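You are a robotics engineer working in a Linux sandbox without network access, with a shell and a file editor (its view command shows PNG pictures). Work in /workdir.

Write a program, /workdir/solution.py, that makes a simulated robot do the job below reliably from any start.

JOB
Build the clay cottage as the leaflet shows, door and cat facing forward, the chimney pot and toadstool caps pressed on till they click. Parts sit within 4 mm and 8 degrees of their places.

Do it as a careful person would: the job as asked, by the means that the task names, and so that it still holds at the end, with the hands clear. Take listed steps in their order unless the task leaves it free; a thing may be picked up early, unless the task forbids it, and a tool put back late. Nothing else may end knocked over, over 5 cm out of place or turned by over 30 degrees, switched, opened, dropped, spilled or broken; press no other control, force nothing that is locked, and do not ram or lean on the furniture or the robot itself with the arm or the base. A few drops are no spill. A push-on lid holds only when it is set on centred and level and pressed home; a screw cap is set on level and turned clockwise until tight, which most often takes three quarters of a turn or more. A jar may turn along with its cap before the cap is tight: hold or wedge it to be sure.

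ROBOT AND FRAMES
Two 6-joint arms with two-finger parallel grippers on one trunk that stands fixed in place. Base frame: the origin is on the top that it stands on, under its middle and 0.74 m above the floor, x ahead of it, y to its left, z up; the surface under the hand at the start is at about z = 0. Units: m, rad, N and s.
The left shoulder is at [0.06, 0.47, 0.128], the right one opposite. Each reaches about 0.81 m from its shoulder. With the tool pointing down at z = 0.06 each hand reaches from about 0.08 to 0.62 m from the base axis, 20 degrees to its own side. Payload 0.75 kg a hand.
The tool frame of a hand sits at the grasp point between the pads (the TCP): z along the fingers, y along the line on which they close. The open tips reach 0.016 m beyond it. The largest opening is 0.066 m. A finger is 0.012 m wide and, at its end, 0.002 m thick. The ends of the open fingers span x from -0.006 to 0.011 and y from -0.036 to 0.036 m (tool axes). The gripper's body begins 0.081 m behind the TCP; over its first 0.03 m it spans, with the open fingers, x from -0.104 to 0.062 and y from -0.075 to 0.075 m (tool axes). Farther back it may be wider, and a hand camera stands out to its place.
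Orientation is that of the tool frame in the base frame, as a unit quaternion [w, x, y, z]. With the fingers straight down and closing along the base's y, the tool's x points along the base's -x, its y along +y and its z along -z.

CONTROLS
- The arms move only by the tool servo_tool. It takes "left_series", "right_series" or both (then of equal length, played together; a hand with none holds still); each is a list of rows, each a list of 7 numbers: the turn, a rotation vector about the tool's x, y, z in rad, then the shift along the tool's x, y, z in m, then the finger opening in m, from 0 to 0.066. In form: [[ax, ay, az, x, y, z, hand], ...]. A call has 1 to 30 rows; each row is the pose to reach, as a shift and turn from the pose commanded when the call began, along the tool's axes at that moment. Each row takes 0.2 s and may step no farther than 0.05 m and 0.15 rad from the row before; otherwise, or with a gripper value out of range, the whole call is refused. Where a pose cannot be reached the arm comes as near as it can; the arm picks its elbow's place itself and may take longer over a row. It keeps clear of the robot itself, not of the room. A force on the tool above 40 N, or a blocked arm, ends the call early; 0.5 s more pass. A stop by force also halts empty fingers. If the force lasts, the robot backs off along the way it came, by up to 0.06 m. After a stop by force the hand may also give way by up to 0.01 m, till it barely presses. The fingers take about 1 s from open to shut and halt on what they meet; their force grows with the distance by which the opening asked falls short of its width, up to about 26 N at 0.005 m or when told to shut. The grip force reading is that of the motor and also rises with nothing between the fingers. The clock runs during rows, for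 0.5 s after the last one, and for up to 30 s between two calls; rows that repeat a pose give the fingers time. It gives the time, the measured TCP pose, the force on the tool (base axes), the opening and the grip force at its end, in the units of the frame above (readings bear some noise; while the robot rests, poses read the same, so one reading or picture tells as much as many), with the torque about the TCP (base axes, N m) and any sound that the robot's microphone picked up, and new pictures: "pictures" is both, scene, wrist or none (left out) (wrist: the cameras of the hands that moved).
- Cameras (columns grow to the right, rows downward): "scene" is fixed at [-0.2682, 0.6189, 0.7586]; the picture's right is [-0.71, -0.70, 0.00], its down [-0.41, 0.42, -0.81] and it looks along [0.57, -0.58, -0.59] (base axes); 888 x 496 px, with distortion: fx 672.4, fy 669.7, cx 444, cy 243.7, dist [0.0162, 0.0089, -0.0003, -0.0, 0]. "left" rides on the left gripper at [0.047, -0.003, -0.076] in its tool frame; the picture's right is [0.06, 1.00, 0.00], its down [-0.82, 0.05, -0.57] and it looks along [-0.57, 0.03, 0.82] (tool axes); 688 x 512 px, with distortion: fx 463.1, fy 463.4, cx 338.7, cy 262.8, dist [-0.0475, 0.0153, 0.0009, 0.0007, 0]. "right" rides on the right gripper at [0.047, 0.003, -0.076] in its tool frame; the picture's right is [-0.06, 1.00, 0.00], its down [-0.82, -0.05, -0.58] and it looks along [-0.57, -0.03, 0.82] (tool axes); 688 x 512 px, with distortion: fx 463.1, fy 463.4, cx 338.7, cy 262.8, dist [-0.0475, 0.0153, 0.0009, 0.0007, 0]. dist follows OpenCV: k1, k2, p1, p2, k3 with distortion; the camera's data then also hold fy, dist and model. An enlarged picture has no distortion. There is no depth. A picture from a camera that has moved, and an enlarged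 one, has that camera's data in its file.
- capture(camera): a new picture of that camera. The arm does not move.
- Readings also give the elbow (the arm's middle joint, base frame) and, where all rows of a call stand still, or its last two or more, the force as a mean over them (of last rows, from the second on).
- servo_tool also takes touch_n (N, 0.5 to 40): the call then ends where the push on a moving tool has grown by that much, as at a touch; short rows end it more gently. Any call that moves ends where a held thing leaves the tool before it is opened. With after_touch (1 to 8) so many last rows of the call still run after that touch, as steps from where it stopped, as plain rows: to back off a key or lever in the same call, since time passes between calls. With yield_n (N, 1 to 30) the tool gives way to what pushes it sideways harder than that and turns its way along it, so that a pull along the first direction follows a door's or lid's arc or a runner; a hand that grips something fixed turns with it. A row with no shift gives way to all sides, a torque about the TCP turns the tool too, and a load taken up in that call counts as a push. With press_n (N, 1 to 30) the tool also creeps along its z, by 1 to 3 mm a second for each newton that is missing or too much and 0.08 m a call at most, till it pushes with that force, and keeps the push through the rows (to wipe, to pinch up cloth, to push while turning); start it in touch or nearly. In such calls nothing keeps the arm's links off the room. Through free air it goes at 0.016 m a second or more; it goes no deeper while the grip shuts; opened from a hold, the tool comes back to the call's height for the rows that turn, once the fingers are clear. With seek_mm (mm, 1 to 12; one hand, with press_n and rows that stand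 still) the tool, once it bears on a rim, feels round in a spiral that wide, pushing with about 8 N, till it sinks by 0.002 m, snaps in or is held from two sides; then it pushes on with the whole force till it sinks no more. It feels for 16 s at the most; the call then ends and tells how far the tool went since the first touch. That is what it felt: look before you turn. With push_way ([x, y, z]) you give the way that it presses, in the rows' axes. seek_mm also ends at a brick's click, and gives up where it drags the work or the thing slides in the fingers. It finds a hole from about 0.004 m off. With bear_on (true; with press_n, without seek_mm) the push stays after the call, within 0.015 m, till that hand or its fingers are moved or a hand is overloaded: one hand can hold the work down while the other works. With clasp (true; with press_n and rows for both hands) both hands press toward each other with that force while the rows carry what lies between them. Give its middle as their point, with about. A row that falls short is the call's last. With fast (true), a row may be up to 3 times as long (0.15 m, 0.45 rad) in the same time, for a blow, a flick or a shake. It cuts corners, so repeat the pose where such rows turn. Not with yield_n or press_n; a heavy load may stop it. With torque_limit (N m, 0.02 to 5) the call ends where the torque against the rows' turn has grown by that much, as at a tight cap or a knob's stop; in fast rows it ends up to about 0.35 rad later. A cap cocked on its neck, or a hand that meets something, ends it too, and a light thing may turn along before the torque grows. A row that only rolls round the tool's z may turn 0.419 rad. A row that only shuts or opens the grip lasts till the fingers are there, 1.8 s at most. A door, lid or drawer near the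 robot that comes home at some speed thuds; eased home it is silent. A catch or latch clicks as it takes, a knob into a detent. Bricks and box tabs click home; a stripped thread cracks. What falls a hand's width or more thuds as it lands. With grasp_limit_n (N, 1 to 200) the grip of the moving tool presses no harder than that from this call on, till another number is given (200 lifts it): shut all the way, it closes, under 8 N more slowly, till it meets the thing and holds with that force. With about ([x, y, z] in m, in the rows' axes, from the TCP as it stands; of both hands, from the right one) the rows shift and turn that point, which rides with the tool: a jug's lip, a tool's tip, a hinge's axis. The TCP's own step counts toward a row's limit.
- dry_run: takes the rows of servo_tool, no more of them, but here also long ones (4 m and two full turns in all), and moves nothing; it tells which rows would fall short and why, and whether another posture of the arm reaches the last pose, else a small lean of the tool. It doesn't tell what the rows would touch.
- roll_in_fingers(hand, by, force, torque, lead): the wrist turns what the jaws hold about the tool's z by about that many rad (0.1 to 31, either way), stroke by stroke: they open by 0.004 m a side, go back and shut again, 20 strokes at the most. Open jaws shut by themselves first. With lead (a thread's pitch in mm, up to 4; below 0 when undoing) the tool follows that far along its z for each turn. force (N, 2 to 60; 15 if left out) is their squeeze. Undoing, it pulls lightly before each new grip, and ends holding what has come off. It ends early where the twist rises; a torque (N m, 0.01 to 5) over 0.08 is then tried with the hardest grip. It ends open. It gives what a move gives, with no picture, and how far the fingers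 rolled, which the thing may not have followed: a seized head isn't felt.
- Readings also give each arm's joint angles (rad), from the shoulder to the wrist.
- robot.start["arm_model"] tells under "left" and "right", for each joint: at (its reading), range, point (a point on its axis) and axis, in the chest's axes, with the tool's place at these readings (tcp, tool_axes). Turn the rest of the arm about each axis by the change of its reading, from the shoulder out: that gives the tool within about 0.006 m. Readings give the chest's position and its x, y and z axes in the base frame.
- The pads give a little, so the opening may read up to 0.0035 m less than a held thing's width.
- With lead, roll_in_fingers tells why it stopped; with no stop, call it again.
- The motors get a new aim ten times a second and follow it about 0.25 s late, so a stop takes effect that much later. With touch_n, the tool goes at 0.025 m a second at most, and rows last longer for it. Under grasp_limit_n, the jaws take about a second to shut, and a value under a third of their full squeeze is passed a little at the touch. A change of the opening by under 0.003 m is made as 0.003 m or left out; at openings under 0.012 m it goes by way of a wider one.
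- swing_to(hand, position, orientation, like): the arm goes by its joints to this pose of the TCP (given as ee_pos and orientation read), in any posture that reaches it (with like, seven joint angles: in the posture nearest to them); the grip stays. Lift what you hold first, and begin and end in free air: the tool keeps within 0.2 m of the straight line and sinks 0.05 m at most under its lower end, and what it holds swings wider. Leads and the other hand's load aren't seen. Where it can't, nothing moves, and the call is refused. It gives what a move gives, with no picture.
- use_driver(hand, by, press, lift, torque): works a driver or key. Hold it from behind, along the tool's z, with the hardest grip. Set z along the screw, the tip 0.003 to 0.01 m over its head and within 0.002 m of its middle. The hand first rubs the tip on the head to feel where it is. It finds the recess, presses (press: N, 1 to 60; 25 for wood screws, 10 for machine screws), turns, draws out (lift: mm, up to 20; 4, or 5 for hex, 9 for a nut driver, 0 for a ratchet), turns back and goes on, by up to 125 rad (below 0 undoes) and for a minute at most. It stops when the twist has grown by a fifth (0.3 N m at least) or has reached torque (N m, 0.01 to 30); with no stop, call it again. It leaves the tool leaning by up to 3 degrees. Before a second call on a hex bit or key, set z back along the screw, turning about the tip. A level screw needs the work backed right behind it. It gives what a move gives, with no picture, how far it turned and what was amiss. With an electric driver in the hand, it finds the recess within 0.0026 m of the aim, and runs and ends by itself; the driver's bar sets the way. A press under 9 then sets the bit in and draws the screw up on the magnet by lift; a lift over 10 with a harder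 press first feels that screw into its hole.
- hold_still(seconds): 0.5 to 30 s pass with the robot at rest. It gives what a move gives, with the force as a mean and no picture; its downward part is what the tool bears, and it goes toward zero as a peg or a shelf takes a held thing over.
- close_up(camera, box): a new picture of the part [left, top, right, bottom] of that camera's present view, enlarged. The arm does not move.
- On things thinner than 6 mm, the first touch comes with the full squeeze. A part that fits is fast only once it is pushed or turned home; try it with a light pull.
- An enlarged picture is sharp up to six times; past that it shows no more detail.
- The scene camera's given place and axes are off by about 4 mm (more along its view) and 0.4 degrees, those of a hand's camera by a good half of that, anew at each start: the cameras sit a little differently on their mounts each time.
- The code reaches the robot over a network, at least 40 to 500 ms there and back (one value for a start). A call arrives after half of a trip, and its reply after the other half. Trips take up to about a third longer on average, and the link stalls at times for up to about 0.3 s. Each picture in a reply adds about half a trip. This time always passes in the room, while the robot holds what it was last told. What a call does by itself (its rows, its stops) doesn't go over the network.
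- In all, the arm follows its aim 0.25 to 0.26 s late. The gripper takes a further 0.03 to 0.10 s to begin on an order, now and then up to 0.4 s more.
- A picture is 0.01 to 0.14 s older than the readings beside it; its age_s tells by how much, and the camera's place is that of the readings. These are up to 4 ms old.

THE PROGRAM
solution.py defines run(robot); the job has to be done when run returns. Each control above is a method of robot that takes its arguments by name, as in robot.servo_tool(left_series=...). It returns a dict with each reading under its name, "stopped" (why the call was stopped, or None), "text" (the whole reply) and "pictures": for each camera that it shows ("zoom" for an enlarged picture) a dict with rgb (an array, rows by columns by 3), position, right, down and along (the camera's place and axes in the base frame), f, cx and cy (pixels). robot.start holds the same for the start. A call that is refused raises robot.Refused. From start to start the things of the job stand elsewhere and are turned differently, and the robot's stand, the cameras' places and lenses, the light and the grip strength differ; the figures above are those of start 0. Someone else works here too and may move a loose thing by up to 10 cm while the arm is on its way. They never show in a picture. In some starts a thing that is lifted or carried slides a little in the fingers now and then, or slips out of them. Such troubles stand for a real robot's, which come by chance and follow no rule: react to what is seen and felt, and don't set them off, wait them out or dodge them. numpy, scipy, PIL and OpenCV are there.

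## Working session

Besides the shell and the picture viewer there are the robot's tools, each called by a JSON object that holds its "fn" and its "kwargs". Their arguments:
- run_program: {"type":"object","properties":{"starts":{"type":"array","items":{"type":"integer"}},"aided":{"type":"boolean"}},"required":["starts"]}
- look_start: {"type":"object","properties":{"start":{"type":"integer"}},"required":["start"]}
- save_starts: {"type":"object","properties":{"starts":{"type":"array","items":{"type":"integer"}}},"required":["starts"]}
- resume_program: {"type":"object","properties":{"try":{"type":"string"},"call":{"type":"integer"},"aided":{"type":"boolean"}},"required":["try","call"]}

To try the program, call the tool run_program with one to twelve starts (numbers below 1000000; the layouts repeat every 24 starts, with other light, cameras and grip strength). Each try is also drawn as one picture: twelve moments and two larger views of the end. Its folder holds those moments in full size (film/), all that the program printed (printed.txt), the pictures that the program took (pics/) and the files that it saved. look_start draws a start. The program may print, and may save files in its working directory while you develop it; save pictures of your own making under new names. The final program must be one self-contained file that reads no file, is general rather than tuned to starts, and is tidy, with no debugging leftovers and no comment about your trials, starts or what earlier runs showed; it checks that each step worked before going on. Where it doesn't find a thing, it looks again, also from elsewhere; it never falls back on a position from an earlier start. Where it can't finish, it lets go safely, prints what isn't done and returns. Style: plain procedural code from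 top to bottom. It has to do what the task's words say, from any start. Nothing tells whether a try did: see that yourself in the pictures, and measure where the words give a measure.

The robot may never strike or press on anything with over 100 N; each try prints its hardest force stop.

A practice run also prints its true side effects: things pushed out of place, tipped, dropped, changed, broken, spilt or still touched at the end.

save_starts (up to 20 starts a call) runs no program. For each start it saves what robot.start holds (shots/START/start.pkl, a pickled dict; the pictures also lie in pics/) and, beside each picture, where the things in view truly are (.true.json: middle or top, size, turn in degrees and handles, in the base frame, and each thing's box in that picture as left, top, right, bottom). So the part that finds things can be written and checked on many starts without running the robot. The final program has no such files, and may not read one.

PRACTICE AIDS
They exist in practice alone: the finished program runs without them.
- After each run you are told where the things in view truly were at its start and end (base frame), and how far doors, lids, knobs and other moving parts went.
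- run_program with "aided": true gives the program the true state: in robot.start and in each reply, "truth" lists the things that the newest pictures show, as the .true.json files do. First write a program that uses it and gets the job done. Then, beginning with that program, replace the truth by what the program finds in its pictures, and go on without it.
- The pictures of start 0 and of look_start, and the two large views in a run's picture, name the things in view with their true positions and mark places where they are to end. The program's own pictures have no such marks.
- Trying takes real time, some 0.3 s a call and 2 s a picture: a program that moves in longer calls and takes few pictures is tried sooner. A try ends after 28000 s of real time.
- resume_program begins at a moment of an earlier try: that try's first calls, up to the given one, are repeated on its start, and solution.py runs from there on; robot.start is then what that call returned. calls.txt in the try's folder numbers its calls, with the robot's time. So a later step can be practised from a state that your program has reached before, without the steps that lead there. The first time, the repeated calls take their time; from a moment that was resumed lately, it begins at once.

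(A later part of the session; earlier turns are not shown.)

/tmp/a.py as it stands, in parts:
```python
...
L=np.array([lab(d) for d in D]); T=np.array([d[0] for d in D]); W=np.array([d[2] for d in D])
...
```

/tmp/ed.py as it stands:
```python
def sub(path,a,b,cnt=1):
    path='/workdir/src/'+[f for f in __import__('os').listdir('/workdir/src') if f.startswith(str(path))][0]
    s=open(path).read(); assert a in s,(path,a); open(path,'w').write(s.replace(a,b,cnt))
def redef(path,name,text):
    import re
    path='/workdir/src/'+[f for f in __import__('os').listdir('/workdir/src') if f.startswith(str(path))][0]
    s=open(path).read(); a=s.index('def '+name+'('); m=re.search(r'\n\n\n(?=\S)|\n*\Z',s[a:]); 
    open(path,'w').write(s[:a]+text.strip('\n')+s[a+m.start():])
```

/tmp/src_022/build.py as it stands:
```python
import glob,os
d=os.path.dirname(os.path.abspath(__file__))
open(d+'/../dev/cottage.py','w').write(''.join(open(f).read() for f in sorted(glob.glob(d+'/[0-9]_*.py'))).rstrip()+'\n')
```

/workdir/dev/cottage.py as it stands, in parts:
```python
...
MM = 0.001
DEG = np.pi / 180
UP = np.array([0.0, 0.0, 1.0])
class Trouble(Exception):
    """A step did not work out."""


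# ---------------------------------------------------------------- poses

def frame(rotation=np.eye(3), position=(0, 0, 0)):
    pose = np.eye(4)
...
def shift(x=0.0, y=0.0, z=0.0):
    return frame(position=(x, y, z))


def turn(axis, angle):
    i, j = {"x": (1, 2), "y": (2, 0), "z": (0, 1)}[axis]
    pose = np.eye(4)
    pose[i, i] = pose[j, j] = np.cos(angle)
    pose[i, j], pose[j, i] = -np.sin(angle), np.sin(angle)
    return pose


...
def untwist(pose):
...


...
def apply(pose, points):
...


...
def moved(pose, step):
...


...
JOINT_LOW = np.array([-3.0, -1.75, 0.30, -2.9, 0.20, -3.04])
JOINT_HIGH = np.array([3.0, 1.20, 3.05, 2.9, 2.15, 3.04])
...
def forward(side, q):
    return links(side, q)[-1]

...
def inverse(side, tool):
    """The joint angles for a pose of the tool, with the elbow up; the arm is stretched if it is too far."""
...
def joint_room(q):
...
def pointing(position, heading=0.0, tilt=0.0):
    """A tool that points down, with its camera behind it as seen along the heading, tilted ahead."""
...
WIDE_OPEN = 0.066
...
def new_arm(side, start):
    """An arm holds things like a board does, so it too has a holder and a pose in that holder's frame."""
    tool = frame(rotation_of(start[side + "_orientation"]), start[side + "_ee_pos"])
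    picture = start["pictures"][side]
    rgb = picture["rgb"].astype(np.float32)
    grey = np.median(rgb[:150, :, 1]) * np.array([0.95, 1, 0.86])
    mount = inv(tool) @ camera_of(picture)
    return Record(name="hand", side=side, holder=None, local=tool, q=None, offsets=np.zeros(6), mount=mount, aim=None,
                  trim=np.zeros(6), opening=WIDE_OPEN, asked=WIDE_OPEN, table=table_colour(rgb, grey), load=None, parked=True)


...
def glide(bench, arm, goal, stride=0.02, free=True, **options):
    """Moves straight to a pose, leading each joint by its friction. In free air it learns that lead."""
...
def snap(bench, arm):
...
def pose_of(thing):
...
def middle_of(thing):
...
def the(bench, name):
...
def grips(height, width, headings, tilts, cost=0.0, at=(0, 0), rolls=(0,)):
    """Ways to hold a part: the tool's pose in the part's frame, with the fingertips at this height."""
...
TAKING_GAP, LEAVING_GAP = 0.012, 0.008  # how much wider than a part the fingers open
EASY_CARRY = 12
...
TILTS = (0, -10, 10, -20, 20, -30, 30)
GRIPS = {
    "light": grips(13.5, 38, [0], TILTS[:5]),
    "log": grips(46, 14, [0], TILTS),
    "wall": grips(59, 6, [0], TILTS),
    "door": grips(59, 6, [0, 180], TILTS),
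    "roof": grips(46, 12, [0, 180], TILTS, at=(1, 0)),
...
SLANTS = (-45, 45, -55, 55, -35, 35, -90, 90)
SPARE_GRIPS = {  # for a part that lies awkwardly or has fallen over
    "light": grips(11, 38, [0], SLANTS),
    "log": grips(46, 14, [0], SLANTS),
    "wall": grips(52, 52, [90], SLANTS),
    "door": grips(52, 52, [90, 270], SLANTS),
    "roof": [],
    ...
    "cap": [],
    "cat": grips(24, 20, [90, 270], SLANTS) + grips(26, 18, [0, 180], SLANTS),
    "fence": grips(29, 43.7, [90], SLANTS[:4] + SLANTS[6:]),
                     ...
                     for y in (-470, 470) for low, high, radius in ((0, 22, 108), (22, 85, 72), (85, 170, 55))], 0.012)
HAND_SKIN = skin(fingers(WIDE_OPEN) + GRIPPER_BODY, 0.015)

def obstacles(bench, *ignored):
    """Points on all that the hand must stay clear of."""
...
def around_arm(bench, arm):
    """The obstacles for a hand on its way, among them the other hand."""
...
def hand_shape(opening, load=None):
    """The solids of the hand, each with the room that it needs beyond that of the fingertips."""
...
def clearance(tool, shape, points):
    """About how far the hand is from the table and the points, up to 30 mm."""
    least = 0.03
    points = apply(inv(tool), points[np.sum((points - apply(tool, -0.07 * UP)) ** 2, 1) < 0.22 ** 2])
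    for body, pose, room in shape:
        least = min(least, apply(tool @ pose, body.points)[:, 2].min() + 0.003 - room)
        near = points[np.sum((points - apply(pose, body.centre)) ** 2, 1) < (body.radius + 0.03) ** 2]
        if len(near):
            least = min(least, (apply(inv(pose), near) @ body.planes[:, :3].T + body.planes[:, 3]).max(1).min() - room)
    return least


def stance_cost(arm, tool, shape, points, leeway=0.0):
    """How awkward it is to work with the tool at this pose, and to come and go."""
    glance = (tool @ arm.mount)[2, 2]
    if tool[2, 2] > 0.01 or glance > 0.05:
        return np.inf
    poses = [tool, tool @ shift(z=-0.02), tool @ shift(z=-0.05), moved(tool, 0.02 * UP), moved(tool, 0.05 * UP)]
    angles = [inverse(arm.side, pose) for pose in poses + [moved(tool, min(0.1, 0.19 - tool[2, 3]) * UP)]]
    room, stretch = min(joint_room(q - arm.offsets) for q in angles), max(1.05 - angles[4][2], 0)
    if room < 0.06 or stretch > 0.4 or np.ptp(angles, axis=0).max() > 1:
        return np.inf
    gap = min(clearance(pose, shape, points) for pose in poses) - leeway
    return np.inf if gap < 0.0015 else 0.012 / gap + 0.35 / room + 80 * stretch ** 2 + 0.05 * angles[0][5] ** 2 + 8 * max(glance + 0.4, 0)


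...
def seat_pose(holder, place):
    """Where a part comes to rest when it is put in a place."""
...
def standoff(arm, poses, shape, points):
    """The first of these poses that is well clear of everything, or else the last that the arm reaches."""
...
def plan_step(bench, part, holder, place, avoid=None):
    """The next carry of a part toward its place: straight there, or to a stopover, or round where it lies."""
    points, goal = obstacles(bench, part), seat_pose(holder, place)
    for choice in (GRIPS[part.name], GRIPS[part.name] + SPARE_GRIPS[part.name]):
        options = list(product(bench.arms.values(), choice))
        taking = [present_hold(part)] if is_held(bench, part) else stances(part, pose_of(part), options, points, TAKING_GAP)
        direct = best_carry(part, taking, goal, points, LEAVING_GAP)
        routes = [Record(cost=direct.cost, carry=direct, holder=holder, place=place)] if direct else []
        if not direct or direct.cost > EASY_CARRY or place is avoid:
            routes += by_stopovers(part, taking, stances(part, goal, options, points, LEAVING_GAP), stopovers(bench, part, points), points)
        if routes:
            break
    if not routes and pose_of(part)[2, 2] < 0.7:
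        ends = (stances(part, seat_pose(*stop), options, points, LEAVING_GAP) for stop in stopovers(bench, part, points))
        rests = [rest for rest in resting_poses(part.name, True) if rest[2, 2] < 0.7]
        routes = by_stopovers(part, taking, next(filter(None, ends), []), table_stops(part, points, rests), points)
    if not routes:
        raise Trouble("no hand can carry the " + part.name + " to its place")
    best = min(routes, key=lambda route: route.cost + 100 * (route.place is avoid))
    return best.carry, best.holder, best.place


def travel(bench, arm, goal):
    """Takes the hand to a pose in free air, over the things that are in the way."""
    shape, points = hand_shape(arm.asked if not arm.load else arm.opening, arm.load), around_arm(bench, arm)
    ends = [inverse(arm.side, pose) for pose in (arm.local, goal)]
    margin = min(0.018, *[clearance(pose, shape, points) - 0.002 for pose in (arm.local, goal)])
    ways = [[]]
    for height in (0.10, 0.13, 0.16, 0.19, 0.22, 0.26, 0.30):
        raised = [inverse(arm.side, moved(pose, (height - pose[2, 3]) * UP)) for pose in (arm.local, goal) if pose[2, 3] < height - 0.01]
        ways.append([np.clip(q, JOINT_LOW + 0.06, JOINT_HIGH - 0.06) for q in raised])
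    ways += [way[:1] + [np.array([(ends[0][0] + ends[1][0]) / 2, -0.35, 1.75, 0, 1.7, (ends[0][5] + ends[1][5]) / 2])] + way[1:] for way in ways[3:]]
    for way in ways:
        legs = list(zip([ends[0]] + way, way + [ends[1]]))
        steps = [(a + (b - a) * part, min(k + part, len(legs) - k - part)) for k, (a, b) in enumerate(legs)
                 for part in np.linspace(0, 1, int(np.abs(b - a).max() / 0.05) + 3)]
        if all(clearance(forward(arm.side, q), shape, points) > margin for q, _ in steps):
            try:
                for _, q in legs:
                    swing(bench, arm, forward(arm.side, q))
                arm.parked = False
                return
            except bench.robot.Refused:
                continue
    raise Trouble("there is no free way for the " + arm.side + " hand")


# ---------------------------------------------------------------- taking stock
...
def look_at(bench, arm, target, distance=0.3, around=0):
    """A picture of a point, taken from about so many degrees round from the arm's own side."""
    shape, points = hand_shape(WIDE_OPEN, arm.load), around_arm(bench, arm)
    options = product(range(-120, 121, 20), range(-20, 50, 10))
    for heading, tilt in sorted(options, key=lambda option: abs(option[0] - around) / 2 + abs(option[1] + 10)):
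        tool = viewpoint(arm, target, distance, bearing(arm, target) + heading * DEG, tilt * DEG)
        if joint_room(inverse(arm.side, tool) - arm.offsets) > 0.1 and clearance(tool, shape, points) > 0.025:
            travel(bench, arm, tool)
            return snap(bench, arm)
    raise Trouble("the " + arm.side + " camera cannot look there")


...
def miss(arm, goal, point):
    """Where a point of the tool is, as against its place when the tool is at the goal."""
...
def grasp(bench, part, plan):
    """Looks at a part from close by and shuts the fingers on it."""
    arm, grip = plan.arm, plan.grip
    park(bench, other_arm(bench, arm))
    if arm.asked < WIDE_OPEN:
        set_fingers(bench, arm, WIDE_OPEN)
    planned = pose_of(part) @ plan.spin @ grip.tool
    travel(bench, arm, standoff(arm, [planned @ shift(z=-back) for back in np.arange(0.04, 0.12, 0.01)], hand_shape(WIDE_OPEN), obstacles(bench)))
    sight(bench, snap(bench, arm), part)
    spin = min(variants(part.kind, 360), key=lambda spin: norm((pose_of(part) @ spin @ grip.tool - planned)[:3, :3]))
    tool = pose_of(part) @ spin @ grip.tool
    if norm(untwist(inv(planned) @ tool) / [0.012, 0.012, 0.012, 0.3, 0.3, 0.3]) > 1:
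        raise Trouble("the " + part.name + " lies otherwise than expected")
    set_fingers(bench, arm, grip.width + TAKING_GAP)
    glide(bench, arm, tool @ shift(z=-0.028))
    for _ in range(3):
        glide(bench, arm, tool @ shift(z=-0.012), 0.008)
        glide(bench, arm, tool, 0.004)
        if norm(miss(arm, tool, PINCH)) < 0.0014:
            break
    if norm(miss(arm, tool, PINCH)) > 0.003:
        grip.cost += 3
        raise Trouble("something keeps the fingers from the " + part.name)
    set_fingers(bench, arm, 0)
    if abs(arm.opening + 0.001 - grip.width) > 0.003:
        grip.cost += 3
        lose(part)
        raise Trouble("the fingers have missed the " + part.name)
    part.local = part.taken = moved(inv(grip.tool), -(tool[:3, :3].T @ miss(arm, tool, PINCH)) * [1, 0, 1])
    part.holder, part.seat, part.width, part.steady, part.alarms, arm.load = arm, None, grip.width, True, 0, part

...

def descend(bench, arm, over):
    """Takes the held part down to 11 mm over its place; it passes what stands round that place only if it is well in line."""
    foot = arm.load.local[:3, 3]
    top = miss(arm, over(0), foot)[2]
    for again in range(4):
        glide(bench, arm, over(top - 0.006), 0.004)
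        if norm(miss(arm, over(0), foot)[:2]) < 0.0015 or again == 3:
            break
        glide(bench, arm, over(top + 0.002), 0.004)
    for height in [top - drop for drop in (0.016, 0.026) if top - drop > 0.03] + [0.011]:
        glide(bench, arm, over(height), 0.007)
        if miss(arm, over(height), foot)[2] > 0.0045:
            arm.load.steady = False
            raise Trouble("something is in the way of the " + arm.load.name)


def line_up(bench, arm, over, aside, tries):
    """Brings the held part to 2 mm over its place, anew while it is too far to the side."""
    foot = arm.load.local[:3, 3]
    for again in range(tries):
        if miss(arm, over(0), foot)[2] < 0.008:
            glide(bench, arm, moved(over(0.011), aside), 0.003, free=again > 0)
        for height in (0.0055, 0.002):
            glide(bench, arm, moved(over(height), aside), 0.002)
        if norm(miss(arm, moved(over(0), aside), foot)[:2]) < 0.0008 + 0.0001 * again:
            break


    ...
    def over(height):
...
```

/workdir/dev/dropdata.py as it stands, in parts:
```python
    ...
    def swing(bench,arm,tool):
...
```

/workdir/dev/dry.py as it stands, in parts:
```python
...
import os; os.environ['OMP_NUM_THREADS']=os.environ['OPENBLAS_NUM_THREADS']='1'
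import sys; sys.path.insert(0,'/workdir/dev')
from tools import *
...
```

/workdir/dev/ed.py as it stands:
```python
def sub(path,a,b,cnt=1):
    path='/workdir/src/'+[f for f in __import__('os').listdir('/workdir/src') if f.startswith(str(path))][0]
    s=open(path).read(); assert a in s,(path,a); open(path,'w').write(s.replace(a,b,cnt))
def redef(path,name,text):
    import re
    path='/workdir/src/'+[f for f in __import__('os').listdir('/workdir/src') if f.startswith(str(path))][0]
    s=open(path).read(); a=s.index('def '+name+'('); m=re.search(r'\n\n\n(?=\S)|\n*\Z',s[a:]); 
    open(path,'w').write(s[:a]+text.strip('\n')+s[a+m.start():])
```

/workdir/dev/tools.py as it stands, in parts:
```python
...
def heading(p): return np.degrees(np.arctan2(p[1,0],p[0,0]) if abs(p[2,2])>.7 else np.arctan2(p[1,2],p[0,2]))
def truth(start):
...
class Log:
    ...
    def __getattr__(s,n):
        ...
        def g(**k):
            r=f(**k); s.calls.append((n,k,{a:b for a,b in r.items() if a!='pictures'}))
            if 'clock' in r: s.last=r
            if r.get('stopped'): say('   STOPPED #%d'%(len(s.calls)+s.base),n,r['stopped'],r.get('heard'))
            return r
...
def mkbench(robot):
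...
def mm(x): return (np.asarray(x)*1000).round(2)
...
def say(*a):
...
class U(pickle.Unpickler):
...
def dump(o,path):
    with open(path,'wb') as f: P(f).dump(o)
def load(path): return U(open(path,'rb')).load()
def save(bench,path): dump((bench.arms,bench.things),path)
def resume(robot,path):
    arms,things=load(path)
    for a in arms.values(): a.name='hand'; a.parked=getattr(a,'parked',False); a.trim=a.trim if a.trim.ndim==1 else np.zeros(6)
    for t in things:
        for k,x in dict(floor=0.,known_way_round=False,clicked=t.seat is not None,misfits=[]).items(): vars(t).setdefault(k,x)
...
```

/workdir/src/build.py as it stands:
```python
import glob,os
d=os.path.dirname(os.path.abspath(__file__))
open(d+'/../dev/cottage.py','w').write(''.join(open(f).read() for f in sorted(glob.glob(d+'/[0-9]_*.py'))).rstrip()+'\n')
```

```bash
cd /workdir; grep "survey\|TROUBLE\|find\|plan stem" runs/024_start18/log.txt | cut -c1-420; cat > /tmp/e.py <<'E'
import sys; sys.path.insert(0,'/workdir/dev')
from ed import *
sub(1,'''    """A step did not work out."""
''','''    """A step did not work out."""


class NoWay(Trouble):
    """A hand cannot get to a pose."""
''')
sub(6,'''HAND_SKIN = ''','''# The controller keeps the middle of a hand out of about these balls round the arms' feet and the trunk.
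GUARDS, GUARD_RADII = np.array([[0.06, 0.47, 0.03], [0.06, -0.47, 0.03], [0, 0, 0.05], [-0.055, 0, 0.17]]), np.array([0.18, 0.18, 0.12, 0.12])
HAND_SKIN = ''')
sub(6,'''    """About how far the hand is from the table and the points, up to 30 mm."""
    least = 0.03
''','''    """About how far the hand is from the table, the robot's guards and the points, up to 30 mm."""
    least = min(0.03, *(norm(apply(tool, np.array([-0.01, 0, -0.065])) - GUARDS, axis=1) - GUARD_RADII + 0.002))
''')
sub(6,'''grips(24, 20, [90, 270], SLANTS) + grips(26, 18, [0, 180], SLANTS),''','''grips(8, 22, [90, 270], SLANTS) + grips(8, 18, [0, 180], SLANTS),''')
sub(6,'''    points, goal = obstacles(bench, part), seat_pose(holder, place)
''','''    points, goal, routes = obstacles(bench, part), seat_pose(holder, place), []
''')
sub(6,'''        routes = [Record(cost=direct.cost''','''        routes += [Record(cost=direct.cost''')
sub(6,'''        if routes:
            break
    if not routes and''','''        if any(route.cost < 2 * EASY_CARRY for route in routes):
            break
    if not routes and''')
redef(6,'travel','''
def travel(bench, arm, goal):
    """Takes the hand to a pose in free air, over the things that are in the way."""
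    shape, points = hand_shape(arm.asked if not arm.load else arm.opening, arm.load), around_arm(bench, arm)
    ends = [inverse(arm.side, pose) for pose in (arm.local, goal)]
    margin = min(0.018, *[clearance(pose, shape, points) - 0.002 for pose in (arm.local, goal)])
    ways = [[]]
    for height in (0.10, 0.13, 0.16, 0.19, 0.22, 0.26, 0.30):
        raised = [inverse(arm.side, moved(pose, (height - pose[2, 3]) * UP)) for pose in (arm.local, goal) if pose[2, 3] < height - 0.01]
        ways.append([np.clip(q, JOINT_LOW + 0.06, JOINT_HIGH - 0.06) for q in raised])
    ways += [way[:1] + [np.array([(ends[0][0] + ends[1][0]) / 2, -0.35, 1.75, 0, 1.7, (ends[0][5] + ends[1][5]) / 2])] + way[1:] for way in ways[3:]]
    for way in ways:
        legs = list(zip([ends[0]] + way, way + [ends[1]]))
        steps = (a + (b - a) * part for a, b in legs for part in np.linspace(0, 1, int(np.abs(b - a).max() / 0.05) + 3))
        if all(clearance(forward(arm.side, q), shape, points) > margin for q in steps):
            arm.parked = False
            try:
                for _, q in legs:
                    swing(bench, arm, forward(arm.side, q))
                return
            except bench.robot.Refused:
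                if q is ends[1]:
                    break
    raise NoWay("there is no free way for the " + arm.side + " hand")
''')
sub(7,'''            travel(bench, arm, tool)
            return snap(bench, arm)
    raise Trouble(''','''            with suppress(NoWay):
                travel(bench, arm, tool)
                return snap(bench, arm)
    raise NoWay(''')
sub(7,'''    travel(bench, arm, standoff(arm, [planned @ shift(z=-back) for back in np.arange(0.04, 0.12, 0.01)], hand_shape(WIDE_OPEN), obstacles(bench)))
''','''    try:
        travel(bench, arm, standoff(arm, [planned @ shift(z=-back) for back in np.arange(0.04, 0.12, 0.01)], hand_shape(WIDE_OPEN), obstacles(bench)))
    except NoWay:
        grip.cost += 6
        raise
''')
sub(7,'''            glide(bench, arm, moved(over(height), aside), 0.002)
''','''            glide(bench, arm, moved(over(height), aside), 0.002)
            check_way_down(arm, over, height)
''')
sub(7,'''        if miss(arm, over(height), foot)[2] > 0.0045:
            arm.load.steady = False
            raise Trouble("something is in the way of the " + arm.load.name)
''','''        check_way_down(arm, over, height)
''')
sub(7,'''def descend(''','''def check_way_down(arm, over, height):
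    if miss(arm, over(height), arm.load.local[:3, 3])[2] > 0.0042:
        arm.load.steady, arm.trim = False, np.zeros(6)
        raise Trouble("something is in the way of the " + arm.load.name)


def descend(''')
E
python3 /tmp/e.py; python3 src/build.py; (python3 dev/dry.py 21 19 18 8 22 11 > /tmp/d1.txt 2>&1 &  python3 dev/dry.py 0 12 16 23 15 > /tmp/d2.txt 2>&1; wait); cat /tmp/d1.txt /tmp/d2.txt
```

```text
survey [('lawn', [239.0, -223.0], 7), ('rack', [263.0, 92.0], 0), ('stand', [268.0, -389.0], 0), ('roof', [405.0, 15.0], -86), ('leaflet', [605.0, -190.0], -1), ('cap', [346.0, -504.0], 1), ('cap', [409.0, -361.0], -4), ('cat', [443.0, -507.0], -79), ('pot', [463.0, -407.0], 136), ('light', [288.0, -87.0], 1), ('stem', [439.0, -301.0], 6), ('stem', [269.0, -299.0], 4)]
 plan stem right cost 4.0 grip 10.0 to lawn [72.  4.  5.] cpu 8.2
 TROUBLE #434 the stem is not where it was
  find stem #435 t=676
 plan stem right cost 4.1 grip 10.0 to lawn [72.  4.  5.] cpu 8.4
 TROUBLE #439 the stem is not where it was
  find stem #440 t=693
 plan stem right cost 3.8 grip 10.0 to lawn [72.  4.  5.] cpu 7.8
 TROUBLE #448 the stem is not where it was
  find stem #449 t=716
 plan stem right cost 4.1 grip 10.0 to lawn [72.  4.  5.] cpu 5.4
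 TROUBLE #453 the stem is not where it was
  find stem #454 t=729
 plan stem right cost 3.7 grip 20.0 to lawn [72.  4.  5.] cpu 5.5
 plan stem right cost 3.7 grip 10.0 to lawn [60. 50.  5.] cpu 5.6
 TROUBLE #487 the stem is not where it was
  find stem #488 t=789
 plan stem right cost 3.7 grip 10.0 to lawn [60. 50.  5.] cpu 5.6
 TROUBLE #492 the stem is not where it was
  find stem #493 t=802
 plan stem right cost 3.7 grip 10.0 to lawn [60. 50.  5.] cpu 5.8
Still running in the background as job /tmp/bash_jobs.1000/948fbb0dfb67 (pid 8110).
```

```bash
cd /workdir; cat /tmp/d1.txt /tmp/d2.txt; python3 - <<'E'
import sys; sys.path.insert(0,'/workdir/dev')
from tools import *
print([(t['name'],t['centre']) for t in truth(18) if 'stem' in t['name']])
for f in sorted(glob.glob('/workdir/runs/024_start18/st/4[89]*.pkl')+glob.glob('/workdir/runs/024_start18/st/50*.pkl')):
    a,th=load(f); print(f[-8:],[mm(middle_of(t)) for t in th if t.name=='stem'])
E
sed -n '/find stem #493/,/put stem/p' runs/024_start18/log.txt | cut -c1-150
```

```text
21 87s wallR30:10 wallL0:2>rack roofL20:3>table FAIL(no hand can carry the cat to its place) fenceR40:8
19 85s lightR10:9 wallL0:2>rack catR10:10 fenceL0:3>rack
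18 100s wallR30:10 wallL0:2>rack potR90:12>table
8 117s lightL0:3>table
22 96s lightR0:8 wallL0:2>rack potR45:10 fenceL0:3>rack
11 125s lightL0:3>table wallL30:10 wallL0:2>rack wallL0:2>rack roofL0:2>table potR55:8 fenceL0:2>rack fenceL0:2>rack
0 87s roofL10:2>table
12 85s lightL20:11 wallL0:2>rack
16 131s lightL0:3>table wallR30:12 wallL0:2>rack roofL0:2>table catR10:3>table fenceL0:2>rack
23 95s lightL20:11 wallL0:2>rack wallL0:2>rack fenceL0:2>rack
15 98s lightL10:9 roofL0:2>table potR65:10 fenceR40:9 fenceL10:3>rack
[('toadstool stem', [0.44, -0.302, 0.023]), ('toadstool stem', [0.193, -0.466, 0.023])]
/485.pkl [array([ 438.56, -300.85,   23.  ]), array([ 311.08, -210.61,   28.7 ])]
/488.pkl [array([ 438.56, -300.85,   23.  ]), array([ 311.08, -210.61,   28.7 ])]
/493.pkl [array([ 438.24, -301.31,   23.  ]), array([ 311.08, -210.61,   28.7 ])]
  find stem #493 t=802
   snap #495 right
 plan stem right cost 3.7 grip 10.0 to lawn [60. 50.  5.] cpu 5.8
  pick stem #495 t=805
   snap #497 right
    obs stem s0.43 n76 sh0.79 st0.8 [0.9 1.  0.2] [ 0.1 -0.1  0.1] 
      glide #499 free by [  1.    3.1 -12.2] miss [ 1.1 -0.8  0.9] F [1.3, 0.2, 2.9] 
      glide #500 free by [ -1.1   3.6 -16.6] miss [0.1 0.8 0.8] F [1.4, -0.9, 2.5] 
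      glide #501 free by [ -0.1   1.3 -12.6] miss [-0.5 -0.2  0.1] F [0.4, 0.9, 2.2] 
      glide #503 TOUCH by [0. 0. 8.] miss [-1.4  0.5 -0.5] F [0.6, 0.6, -4.3] 
      glide #504 free by [ 0.  0. 25.] miss [-1.5 -0.2 -2.3] F [-0.1, -0.3, -3.4] 
   snap #505 right
    load stem True w12.6 | 0.48 [-0.2 -0.2  0.2] [-0.3  0.3  0. ] | 0.48 [-0.9 -0.3  1.8] [-0.4 -0.9  0. ]
  put stem #505 t=824
```

```bash
cd /workdir; cat > /tmp/c.py <<'E'
import sys; sys.path.insert(0,'/workdir/dev')
from tools import *
arms,things=load('/workdir/runs/024_start21/st/'+sorted(os.listdir('/workdir/runs/024_start21/st'),key=lambda f:int(f[:-4]))[-1]); b=Record(arms=arms,things=things); cat=the(b,'cat'); arm=arms['right']
pts=obstacles(b,cat); print(mm(middle_of(cat)),heading(cat.local))
for g in GRIPS['cat']+SPARE_GRIPS['cat']:
    T=pose_of(cat)@g.tool; q=inverse('right',T); gr=(norm(apply(T,np.array([-0.01,0,-0.065]))-GUARDS,axis=1)-GUARD_RADII).min()
    if gr>-.025 and T[2,2]<-.1:
        sh=hand_shape(g.width+TAKING_GAP); G=C.GUARD_RADII; C.GUARD_RADII=G*0
        print(mm(g.width),T[:3,2],'guard',mm(gr),'q',q,'cl',[mm(clearance(p,sh,pts)) for p in (T,T@shift(z=-.05),moved(T,.05*UP))],'glance %.2f'%(T@arm.mount)[2,2],stance_cost(arm,T,sh,pts)); C.GUARD_RADII=G
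exec(open('/tmp/a.py').read().split('for nm,sl')[0])
pt=np.einsum('nij,j->ni',T[:,:3,:3],[-.01,0,-.065])+T[:,:3,3]-[.06,-.47,.03]; room=norm(pt,axis=1)-.18; az=np.degrees(np.arctan2(pt[:,1],pt[:,0]))
k=np.flatnonzero((L>=0)&(abs(room)<.025)&(np.arange(1100)<700)&(pt[:,2]<.11))
for lo in range(-60,120,20):
    j=k[(az[k]>lo)&(az[k]<=lo+20)]; print(lo,'blocked',np.sort(mm(room[j[L[j]>0]]).round())[-5:],'free',np.sort(mm(room[j[L[j]==0]]).round())[:5])
E
python3 /tmp/c.py
```

```text
[ 164.96 -395.19   27.  ] 66.99518098965218
19.7 [-0.46  0.2  -0.87] guard -19.89 q [ 0.17 -0.18  2.6   0.3   1.19 -2.75] cl [np.float64(7.36), np.float64(30.0), np.float64(17.82)] glance -0.42 3.3754146208684057
19.7 [-0.16  0.07 -0.98] guard -20.28 q [ 0.39 -0.45  2.71  0.15  1.    0.71] cl [np.float64(2.1), np.float64(7.02), np.float64(3.66)] glance -0.90 6.765352233189539
19.7 [-0.31  0.13 -0.94] guard -14.58 q [ 0.25 -0.3   2.65  0.24  1.09  0.51] cl [np.float64(7.16), np.float64(22.12), np.float64(9.31)] glance -0.96 2.5578390586388524
19.7 [-0.46  0.2  -0.87] guard -9.42 q [ 0.15 -0.15  2.58  0.29  1.18  0.38] cl [np.float64(7.0), np.float64(30.0), np.float64(18.99)] glance -1.00 2.4650332336713836
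22.0 [-0.65  0.28 -0.71] guard -15.26 q [ 0.07  0.1   2.5   0.34  1.28 -2.9 ] cl [np.float64(3.13), np.float64(25.35), np.float64(26.15)] glance -0.17 9.416593798793496
22.0 [-0.75  0.32 -0.57] guard -9.69 q [ 0.03  0.25  2.43  0.35  1.39 -2.95] cl [np.float64(-8.82), np.float64(11.82), np.float64(29.11)] glance 0.01 inf
22.0 [-0.53  0.22 -0.82] guard -21.34 q [ 0.13 -0.06  2.58  0.32  1.18 -2.82] cl [np.float64(2.58), np.float64(30.0), np.float64(21.47)] glance -0.34 7.444529757667089
22.0 [-0.65  0.28 -0.71] guard -5.07 q [0.06 0.13 2.49 0.33 1.27 0.23] cl [np.float64(-10.39), np.float64(26.02), np.float64(28.94)] glance -0.99 inf
22.0 [-0.75  0.32 -0.57] guard -0.81 q [0.02 0.28 2.42 0.35 1.37 0.18] cl [np.float64(-29.72), np.float64(6.39), np.float64(6.19)] glance -0.94 inf
22.0 [-0.53  0.22 -0.82] guard -10.04 q [ 0.11 -0.02  2.56  0.31  1.17  0.31] cl [np.float64(2.58), np.float64(30.0), np.float64(24.85)] glance -1.00 5.358467168208405
18.0 [-0.28 -0.65 -0.71] guard 10.77 q [ 0.92  0.19  2.4  -0.18  1.33 -0.13] cl [np.float64(-5.72), np.float64(-24.32), np.float64(-6.48)] glance -0.99 inf
18.0 [-0.32 -0.75 -0.57] guard 16.28 q [ 0.94  0.33  2.32 -0.19  1.45 -0.11] cl [np.float64(-22.29), np.float64(-21.52), np.float64(-8.86)] glance -0.94 inf
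18.0 [-0.22 -0.53 -0.82] guard 4.05 q [ 0.89  0.04  2.48 -0.17  1.22 -0.17] cl [np.float64(-4.24), np.float64(-8.86), np.float64(6.12)] glance -1.00 inf
18.0 [-0.28 -0.65 -0.71] guard -3.23 q [ 0.92  0.16  2.41 -0.18  1.35  3.  ] cl [np.float64(6.81), np.float64(6.81), np.float64(30.0)] glance -0.17 8.778012505215305
18.0 [-0.32 -0.75 -0.57] guard 4.54 q [ 0.94  0.3   2.33 -0.19  1.46  3.03] cl [np.float64(-13.69), np.float64(-13.69), np.float64(10.81)] glance 0.01 inf
18.0 [-0.22 -0.53 -0.82] guard -12.04 q [ 0.89  0.    2.5  -0.17  1.24  2.97] cl [np.float64(8.13), np.float64(30.0), np.float64(30.0)] glance -0.34 5.55490262964403
-60 blocked [-22. -22.  -9.  -7.  -6.] free [12. 18. 21. 22. 25.]
-40 blocked [-7.  7.  9. 12. 13.] free [ 2. 18. 20. 22.]
-20 blocked [-20. -19. -17. -14.  -6.] free [-3. 12. 22.]
0 blocked [-2.  2.  3.  5.  7.] free [ 7. 12. 17. 19. 20.]
20 blocked [-9. -4. -2.  2.  4.] free [ 3. 19.]
40 blocked [-17. -14. -14. -11.  12.] free [-11.  -8.  -3.  -1.   7.]
60 blocked [-17. -14. -11.  -5.  -3.] free [-13.   3.   3.]
80 blocked [-15. -15. -13.  -4.   6.] free [-6.  2.  6. 25.]
100 blocked [-17. -13.  -1.] free [17. 18.]
```

```bash
cd /workdir; cat > dev/refuse.py <<'E'
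from tools import *
import re
def go(robot):
    b=mkbench(robot); arm=b.arms['right']; arm.aim=arm.local
    def ask(T,w=.035):
        t=robot.dry_run(right_series=[np.r_[np.roll(untwist(inv(arm.aim)@T),3),w].tolist()])['text']
        return '.' if 'in reach' in t else 'X' if 'no clear' in t else 'j' if 'joint' in t else 'b'
    P=shift(.167,-.393)@turn('z',67*DEG)
    for h,w,heads in((20,20,(90,270)),(26,18,(0,180)),(41,18,(90,270)),(41,18,(0,180))):
        for hd in heads:
            print(h,hd,' '.join('%d:%s'%(t,''.join(ask(x) for T in [P@grips(h,w,[hd],[t])[0].tool] for x in (T,T@shift(z=-.025),T@shift(z=-.05),T@shift(z=-.08),moved(T,.03*UP),moved(T,.07*UP)))) for t in (-55,-45,-30,-15,0,15,30,45,55)))
    out=[]; rnd=np.random.default_rng(2)
    for k in range(900):
        T=pointing((0,0,rnd.uniform(.02,.13)),rnd.uniform(0,6.28),rnd.uniform(-.8,.8)); a=rnd.uniform(-.6,1.7); d=np.array([np.cos(a),np.sin(a),0]); lo,hi=.06,.27
        at=lambda r:moved(T,np.array([.06,-.47,0])+r*d)
        if joint_room(inverse('right',at(.15)))<.03: continue
        for _ in range(6):
            m=(lo+hi)/2
            if ask(at(m))=='X': lo=m
            else: hi=m
        out.append((at((lo+hi)/2),(lo+hi)/2))
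        if len(out)>=330: break
    pickle.dump(out,open('/workdir/dev/self2.pkl','wb'))
E
```

```text
(no output)
```

{"fn": "run_program", "kwargs": {"starts": [21], "aided": true}}

```text
start 21: the program ran to its end; ended at 261 s after 2412 calls; force stops 0; side effects: none; picture: runs/028_start21/film.png
truly, at the start (base frame, m): cottage lawn middle [0.188, -0.143, 0.008], turned 104.0 degrees; blue door wall middle [0.265, 0.004, 0.039], turned 0.0 degrees; window wall middle [0.265, 0.039, 0.039], turned 0.0 degrees; window wall middle [0.265, 0.073, 0.039], turned 0.0 degrees; window wall middle [0.265, 0.107, 0.039], turned 0.0 degrees; corner log middle [0.246, -0.346, 0.039], turned -90.0 degrees; corner log middle [0.246, -0.39, 0.039], turned -90.0 degrees; corner log middle [0.294, -0.346, 0.039], turned -90.0 degrees; corner log middle [0.294, -0.39, 0.039], turned -90.0 degrees; cottage roof middle [0.538, 0.144, 0.028], turned 179.0 degrees; toadstool stem middle [0.368, -0.366, 0.023], turned 172.0 degrees; toadstool stem middle [0.419, -0.471, 0.023], turned 179.0 degrees; picket fence middle [0.265, 0.175, 0.024], turned 0.0 degrees; cat figure middle [0.167, -0.393, 0.026], turned 67.0 degrees; chimney pot middle [0.385, -0.318, 0.009], turned -116.0 degrees; toadstool cap middle [0.373, -0.171, 0.009], turned 12.0 degrees
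truly, at the end (base frame, m): cottage lawn middle [0.188, -0.143, 0.008], turned 104.0 degrees; blue door wall middle [0.265, 0.004, 0.039], turned 0.0 degrees; window wall middle [0.265, 0.039, 0.039], turned 0.0 degrees; window wall middle [0.265, 0.073, 0.039], turned 0.0 degrees; window wall middle [0.265, 0.107, 0.039], turned 0.0 degrees; corner log middle [0.246, -0.346, 0.039], turned -90.0 degrees; corner log middle [0.246, -0.39, 0.039], turned -90.0 degrees; corner log middle [0.294, -0.346, 0.039], turned -90.0 degrees; corner log middle [0.294, -0.39, 0.039], turned -90.0 degrees; cottage roof middle [0.538, 0.144, 0.028], turned 179.0 degrees; toadstool stem middle [0.368, -0.366, 0.023], turned 172.0 degrees; toadstool stem middle [0.419, -0.471, 0.023], turned 179.0 degrees; picket fence middle [0.265, 0.175, 0.024], turned 0.0 degrees; cat figure middle [0.167, -0.393, 0.026], turned 67.0 degrees; chimney pot middle [0.385, -0.318, 0.009], turned -116.0 degrees; toadstool cap middle [0.373, -0.171, 0.009], turned 12.0 degrees
20 90 -55:XXXXXX -45:XXXXXX -30:XXX.X. -15:XXX.X. 0:XXX.X. 15:XXX.X. 30:XX..X. 45:Xb..X. 55:X...X.
20 270 -55:X...X. -45:X...X. -30:XX..X. -15:XXX.X. 0:XXX.X. 15:XXX.X. 30:XXXbX. 45:XXXXXX 55:XXXXXX
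26 0 -55:...... -45:...... -30:...... -15:...... 0:XX..X. 15:XXX.X. 30:XXXXX. 45:XXXXXX 55:XXXXXX
26 180 -55:XXXXXX -45:XXXXXX -30:XXXXXX -15:XXX.X. 0:XX..X. 15:X...X. 30:...... 45:...... 55:......
41 90 -55:XXXXXX -45:XXXXXX -30:XX..X. -15:XX..X. 0:XX..X. 15:XX..X. 30:XX..X. 45:Xb..X. 55:X...X.
41 270 -55:X...X. -45:X...X. -30:XX..X. -15:XX..X. 0:XX..X. 15:XX..X. 30:XXX.X. 45:XXXXXX 55:XXXXXX
41 0 -55:...... -45:...... -30:...... -15:...... 0:XX.... 15:XX..X. 30:XXXXX. 45:XXXXXX 55:XXXXXX
41 180 -55:XXXXXX -45:XXXXXX -30:XXXXX. -15:XX..X. 0:XX..X. 15:X..... 30:...... 45:...... 55:......
```

```bash
cd /workdir; cat > /tmp/b.py <<'E'
import sys; sys.path.insert(0,'/workdir/dev')
from tools import *
from scipy.optimize import least_squares
D=pickle.load(open('/workdir/dev/self2.pkl','rb')); D=[d for d in D if .065<d[1]<.265]; T=np.array([d[0] for d in D]); print(len(D),np.percentile([d[1] for d in D],[0,10,50,90,100]))
R,t=T[:,:3,:3],T[:,:3,3]-[.06,-.47,0]
def margin(p,n,m):
    S=p[:4*n].reshape(n,4); B=p[4*n:].reshape(m,2); P=np.einsum('nij,sj->nsi',R,S[:,:3])+t[:,None]
    d=np.sqrt((P[:,:,None,0]**2+P[:,:,None,1]**2)+(P[:,:,None,2]-B[:,0])**2)-S[:,3,None]-B[:,1]
    return d.reshape(len(d),-1).min(1)
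rnd=np.random.default_rng(0)
for n,m in ((1,1),(2,1),(3,1),(4,1),(5,1),(4,2),(6,2),(8,2)):
    best=None
    for it in range(25):
        p0=np.r_[np.c_[rnd.normal(0,.04,(n,2)),rnd.uniform(-.13,0,n),np.full(n,.04)].ravel(),np.c_[np.linspace(.03,.12,m),np.linspace(.11,.06,m)].ravel()]
        r=least_squares(lambda p:np.r_[margin(p,n,m),.03*(p-p0)],p0,loss='soft_l1',f_scale=.002,max_nfev=60)
        if best is None or r.cost<best.cost: best=r
    g=margin(best.x,n,m); print(n,m,mm(np.percentile(g,[0,2,10,50,90,98,100])),mm(best.x).round())
E
OMP_NUM_THREADS=1 python3 /tmp/b.py
```

```text
329 [0.07 0.09 0.14 0.18 0.26]
1 1 [-27.04 -24.23 -15.79   0.15  12.11  23.15  49.41] [ -6.  -1. -48.  61.  -2. 131.]
2 1 [-20.58 -14.44 -10.44  -0.24  14.77  27.    69.59] [  1. -32. -34.  37.  -3.  18. -44.  51.  15. 118.]
3 1 [-26.22 -15.21  -9.8    0.01  10.96  17.5   22.81] [ -21.  -10. -154.   92.   -3.   25.  -28.   31.    4.  -35.  -22.   22.   13.  125.]
4 1 [-26.66 -15.56  -9.4   -0.    10.26  18.08  24.  ] [ -22.  -11. -151.   98.    0.  -43.   -8.   16.   10.  -41.  -35.   27.   -2.   22.  -28.   40.   11.  118.]
5 1 [-25.72 -14.53  -9.94   0.04  10.12  17.67  23.19] [ -98.   -7.  -62.    0.    4.  -36.  -22.   36.   -4.   23.  -24.   43.  -21.  -10. -156.  107.   21.   58.  -33.   17.   13.  111.]
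4 2 [-22.92 -15.83 -10.18   0.24   9.73  16.71  26.69] [ -81.   11. -131.   31.    3.  -38.  -12.   18.   -1.   21.  -34.   40.   -2.  -32. -103.   58.    8.  125.  147.   31.]
6 2 [-23.29 -14.54  -8.99  -0.04  10.41  16.78  26.14] [   0.   30.  -17.   30.   15.  -47.  -38.   22.   -0.  -32.  -93.   61.    2.  -37.   -8.   23.   -3.   38.  -80.   51.  -68.    5. -113.   40.    6.  119.  132.   35.]
8 2 [-24.68 -15.01  -9.33   0.1    9.51  16.72  21.67] [   4.  -35.  -17.   31.   22.   55.  -39.   18.   -3.  -29. -106.   69.  -29.    2. -126.   40.  -25.   50. -108.   38.  -41.   50.  -38.    5.  -77.    8. -131.   46.   -3.   25.  -16.   33.    9.  116.  156.   14.]
```

```bash
cd /workdir; cat > /tmp/b.py <<'E'
import sys; sys.path.insert(0,'/workdir/dev')
from tools import *
from scipy.optimize import least_squares
D=pickle.load(open('/workdir/dev/self2.pkl','rb')); D=[d for d in D if .065<d[1]<.265]; T=np.array([d[0] for d in D])
R,t=T[:,:3,:3],T[:,:3,3]-[.06,-.47,0]
P=np.einsum('nij,j->ni',R,[-.006,0,-.048])+t; g=norm(P,axis=1)-.19; az=np.degrees(np.arctan2(P[:,1],P[:,0]))
for lo in range(-40,110,10): k=(az>lo)&(az<=lo+10); print(lo,k.sum(),mm(np.percentile(g[k],[10,50,90])).round() if k.any() else '',end=' | ')
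print()
def box(Q,x1,y,H):
    d=np.stack([Q[...,0]-x1,abs(Q[...,1])-y,Q[...,2]-H],-1)
    return norm(np.maximum(d,0),axis=-1)+np.minimum(d.max(-1),0)
def margin(p,n,m):
    S=p[:4*n].reshape(n,4); P=np.einsum('nij,sj->nsi',R,S[:,:3])+t[:,None]; B=p[4*n:]
    d=box(P,*B[:3])
    if m>1: d=np.minimum(d,np.sqrt(P[...,0]**2+P[...,1]**2+(P[...,2]-B[3])**2)-B[4])
    return (d-S[:,3]).min(1)
rnd=np.random.default_rng(0)
for n,m in ((1,1),(2,1),(3,1),(3,2),(5,2),(8,2)):
    best=None
    for it in range(20):
        p0=np.r_[np.c_[rnd.normal(0,.04,(n,2)),rnd.uniform(-.13,0,n),np.full(n,.05)].ravel(),[.08,.08,.06,.13,.06][:1+2*m]]
        r=least_squares(lambda p:np.r_[margin(p,n,m),.03*(p-p0)],p0,loss='soft_l1',f_scale=.002,max_nfev=60)
        if best is None or r.cost<best.cost: best=r
    g=margin(best.x,n,m); print(n,m,mm(np.percentile(g,[0,2,10,50,90,98,100])),mm(best.x).round())
E
OMP_NUM_THREADS=1 python3 /tmp/b.py
```

```text
-40 13 [-17.   4.  18.] | -30 19 [-13.   6.  20.] | -20 30 [-17.   0.  16.] | -10 24 [-9.  1.  9.] | 0 21 [-5.  1.  9.] | 10 30 [-16.  -3.   7.] | 20 29 [-14.   2.  16.] | 30 16 [-7.  4. 13.] | 40 29 [-20.   1.  10.] | 50 28 [-12.  -2.   7.] | 60 23 [-8.  1.  8.] | 70 22 [-19.  -5.   5.] | 80 21 [-18.  -4.   7.] | 90 18 [-13.  -4.  13.] | 100 5 [-4.  7. 16.] | 
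1 1 [-29.55 -23.74 -14.76  -0.01  11.55  22.08  51.47] [ -6.  -1. -48. 153.  26.  21.  26.]
2 1 [-20.88 -14.16  -9.65   0.01  13.33  26.31  71.64] [ -5.  16. -40. 133.   1. -36. -39. 121.  24.  19.  39.]
3 1 [-26.18 -14.34  -9.68   0.06   9.8   15.22  26.46] [ -20.   -7. -129.  161.    3.  -34.  -19.  100.    1.   31.  -18.  100.   35.   27.   44.]
3 2 [-20.14 -13.4   -8.3   -0.2    8.72  15.32  20.75] [   2.  -33.  -18.   67.   -1.   28.  -21.   70.  -18.   -9. -136.  130.   65.   39.   63.   16.   75.]
5 2 [-15.26 -12.94  -7.98  -0.15   8.86  14.42  26.23] [  -5.   35.  -78.  105.    4.  -38.  -88.  109.    0.   32.  -12.   85.  -76.    2. -133.   98.    0.  -35.   -9.   82.   46.   36.   48.  133.  -21.]
8 2 [-19.24 -11.14  -6.77   0.08   8.51  16.24  24.47] [  -5.   34.  -79.   98.  -37.  -74.  -17.   35.  -51.   -2. -107.  100.    0.   40.   -6.   69.    4.   -3.   -1.   71.   33.  -31. -100.   78.    8.  -49.   -1.   61.    6.  -40.  -84.   96.   50.   42.   53.  133.
  -13.]
```

```bash
cd /workdir; cat > /tmp/e.py <<'E'
import sys; sys.path.insert(0,'/workdir/dev')
from ed import *
sub(6,'''# The controller keeps the middle of a hand out of about these balls round the arms' feet and the trunk.
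GUARDS, GUARD_RADII = np.array([[0.06, 0.47, 0.03], [0.06, -0.47, 0.03], [0, 0, 0.05], [-0.055, 0, 0.17]]), np.array([0.18, 0.18, 0.12, 0.12])
''','''# The controller keeps a hand off the arms' feet and the trunk: a point of the tool, one of the robot, and about their least distance.
GUARDS = np.array([[*point, 60, y, 13, least] for y in (-470, 470) for point, least in (((0, 30, -25), 152), ((0, -30, -25), 152), ((-20, 0, -150), 215))]
                  + [[-10, 0, -65, x, 0, z, 120] for x, z in ((0, 50), (-55, 170))]) * MM
''')
sub(6,'''*(norm(apply(tool, np.array([-0.01, 0, -0.065])) - GUARDS, axis=1) - GUARD_RADII + 0.002))''','''*(norm(apply(tool, GUARDS[:, :3]) - GUARDS[:, 3:6], axis=1) - GUARDS[:, 6] + 0.002))''')
sub(6,'''grips(8, 22, [90, 270], SLANTS) + grips(8, 18, [0, 180], SLANTS),''','''grips(20, 19.7, [90, 270], SLANTS) + grips(26, 18, [0, 180], SLANTS + TILTS, 2, (0, -0.5)),''')
sub(6,'''    return np.inf if gap < 0.0015 else 0.012 / gap + 0.35 / room + 80 * stretch ** 2 + 0.05 * angles[0][5] ** 2 + 8 * max(glance + 0.4, 0)
''','''    if gap < 0.0015:
        return np.inf
    failures = sum(norm(pose[:3, 3] - tool[:3, 3]) < 0.12 and np.sum(pose[:3, :3] * tool[:3, :3]) > 2.88 for pose in arm.failures)
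    return 0.012 / gap + 0.35 / room + 80 * stretch ** 2 + 0.05 * angles[0][5] ** 2 + 8 * max(glance + 0.4, 0) + 8 * failures
''')
sub(6,'''    raise NoWay("there is no free way''','''    arm.failures.append(goal)
    raise NoWay("there is no free way''')
sub(4,'''load=None, parked=True)''','''load=None, parked=True, failures=[])''')
sub(7,'''    try:
        travel(bench, arm, standoff(arm, [planned @ shift(z=-back) for back in np.arange(0.04, 0.12, 0.01)], hand_shape(WIDE_OPEN), obstacles(bench)))
    except NoWay:
        grip.cost += 6
        raise
''','''    travel(bench, arm, standoff(arm, [planned @ shift(z=-back) for back in np.arange(0.04, 0.12, 0.01)], hand_shape(WIDE_OPEN), obstacles(bench)))
''')
sub(7,'''        grip.cost += 3
''','''        arm.failures.append(tool)
''',2)
E
python3 /tmp/e.py; python3 src/build.py; python3 - <<'E'
import re
s=open('/workdir/dev/tools.py').read()
s=s.replace("def load(path): return U(open(path,'rb')).load()","""def load(path):
    o=U(open(path,'rb')).load()
    for x in o:
        if isinstance(x,dict):
            for a in x.values(): vars(a).setdefault('failures',[])
    return o""")
s=s.replace("            r=f(**k); s.calls","""            try: r=f(**k)
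            except s.Refused as e: s.calls.append((n,k,{'refused':str(e)})); say('   REFUSED #%d'%(len(s.calls)+s.base),n,e); raise
            s.calls""")
open('/workdir/dev/tools.py','w').write(s)
E
(timeout 500 python3 dev/dry.py 21 18  > /tmp/d1.txt 2>&1 & timeout 500 python3 dev/dry.py 19 8 > /tmp/d2.txt 2>&1; wait); cat /tmp/d1.txt /tmp/d2.txt
```

```text
21 79s wallR30:10 wallL0:2>rack roofL20:3>table FAIL(no hand can carry the cat to its place) fenceR40:8
18 81s wallR30:10 wallL0:2>rack potR90:12>table
19 71s lightR10:9 wallL0:2>rack catR10:10 fenceL0:3>rack
8 94s lightL0:3>table
```

```bash
cd /workdir; cat > /tmp/c.py <<'E'
import sys; sys.path.insert(0,'/workdir/dev')
from tools import *
arms,things=load('/workdir/runs/024_start21/st/'+sorted(os.listdir('/workdir/runs/024_start21/st'),key=lambda f:int(f[:-4]))[-1]); b=Record(arms=arms,things=things); cat=the(b,'cat'); arm=arms['right']
print([(t.name,mm(middle_of(t)).round()) for t in things if t.holder is None])
pts=obstacles(b,cat); print(mm(middle_of(cat)),heading(cat.local))
for g in GRIPS['cat']+SPARE_GRIPS['cat']:
    T=pose_of(cat)@g.tool; q=inverse('right',T); gr=(norm(apply(T, GUARDS[:, :3]) - GUARDS[:, 3:6], axis=1) - GUARDS[:, 6]).min()
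    if gr>-.022 and T[2,2]<-.1:
        sh=hand_shape(g.width+TAKING_GAP); G=C.GUARDS; C.GUARDS=G*[1,1,1,1,1,1,0]
        print(mm(g.width),T[:3,2],'guard',mm(gr),'q',q,'cl',*[mm(clearance(p,sh,pts)) for p in (T,T@shift(z=-.05),moved(T,.05*UP))],'glance %.2f'%(T@arm.mount)[2,2],'%.1f'%stance_cost(arm,T,sh,pts)); C.GUARDS=G
E
python3 /tmp/c.py
```

```text
[('lawn', array([ 186., -144.,    8.])), ('rack', array([264.,  89.,   7.])), ('stand', array([ 268., -392.,    7.])), ('leaflet', array([ 603., -228.,  132.])), ('cap', array([ 372., -173.,    9.])), ('cap', array([ 235., -524.,    9.])), ('cat', array([ 165., -395.,   27.])), ('stem', array([ 416., -474.,   23.]))]
[ 164.96 -395.19   27.  ] 66.99518098965218
19.7 [-0.75  0.32 -0.57] guard -21.12 q [ 0.03  0.21  2.43  0.35  1.43 -2.94] cl -0.66 20.2 30.0 glance 0.01 inf
19.7 [-0.65  0.28 -0.71] guard -20.99 q [0.06 0.09 2.48 0.33 1.32 0.25] cl -1.9 30.0 30.0 glance -0.99 inf
19.7 [-0.75  0.32 -0.57] guard -19.24 q [0.02 0.24 2.42 0.35 1.41 0.2 ] cl -21.09 18.39 15.08 glance -0.94 inf
18.0 [-0.28 -0.65 -0.71] guard -0.46 q [ 0.92  0.13  2.39 -0.18  1.4  -0.15] cl -6.15 -17.44 -0.11 glance -0.99 inf
18.0 [-0.32 -0.75 -0.57] guard 1.98 q [ 0.94  0.27  2.31 -0.19  1.51 -0.12] cl -11.04 -28.82 -10.78 glance -0.94 inf
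18.0 [-0.22 -0.53 -0.82] guard -3.72 q [ 0.89 -0.02  2.46 -0.16  1.3  -0.18] cl -3.53 -3.53 9.65 glance -1.00 inf
18.0 [ 0.  0. -1.] guard -20.77 q [ 0.64 -0.58  2.75  0.    0.97 -0.53] cl 8.87 8.87 8.87 glance -0.82 2.5
18.0 [-0.07 -0.16 -0.98] guard -15.11 q [ 0.75 -0.42  2.67 -0.08  1.05 -0.37] cl 13.32 28.83 17.58 glance -0.90 1.8
18.0 [-0.13 -0.31 -0.94] guard -10.04 q [ 0.82 -0.26  2.59 -0.13  1.15 -0.27] cl 12.42 15.78 30.0 glance -0.96 1.7
18.0 [-0.2  -0.46 -0.87] guard -5.64 q [ 0.87 -0.1   2.5  -0.15  1.25 -0.21] cl 3.58 3.58 14.07 glance -1.00 4.1
18.0 [-0.28 -0.65 -0.71] guard -3.94 q [ 0.92  0.1   2.4  -0.18  1.42  2.99] cl 15.38 9.83 30.0 glance -0.17 7.5
18.0 [-0.32 -0.75 -0.57] guard -0.63 q [ 0.94  0.24  2.33 -0.19  1.52  3.02] cl -7.13 -7.13 23.26 glance 0.01 inf
18.0 [-0.22 -0.53 -0.82] guard -8.01 q [ 0.89 -0.06  2.48 -0.17  1.31  2.95] cl 13.68 30.0 30.0 glance -0.34 4.6
18.0 [-0.07 -0.16 -0.98] guard -21.13 q [ 0.73 -0.45  2.69 -0.08  1.07  2.75] cl -6.69 19.39 18.78 glance -0.70 inf
18.0 [-0.13 -0.31 -0.94] guard -15.43 q [ 0.81 -0.29  2.6  -0.13  1.16  2.86] cl 2.87 30.0 30.0 glance -0.57 6.2
18.0 [-0.2  -0.46 -0.87] guard -10.32 q [ 0.87 -0.13  2.52 -0.16  1.26  2.92] cl 12.53 30.0 30.0 glance -0.42 3.7
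```

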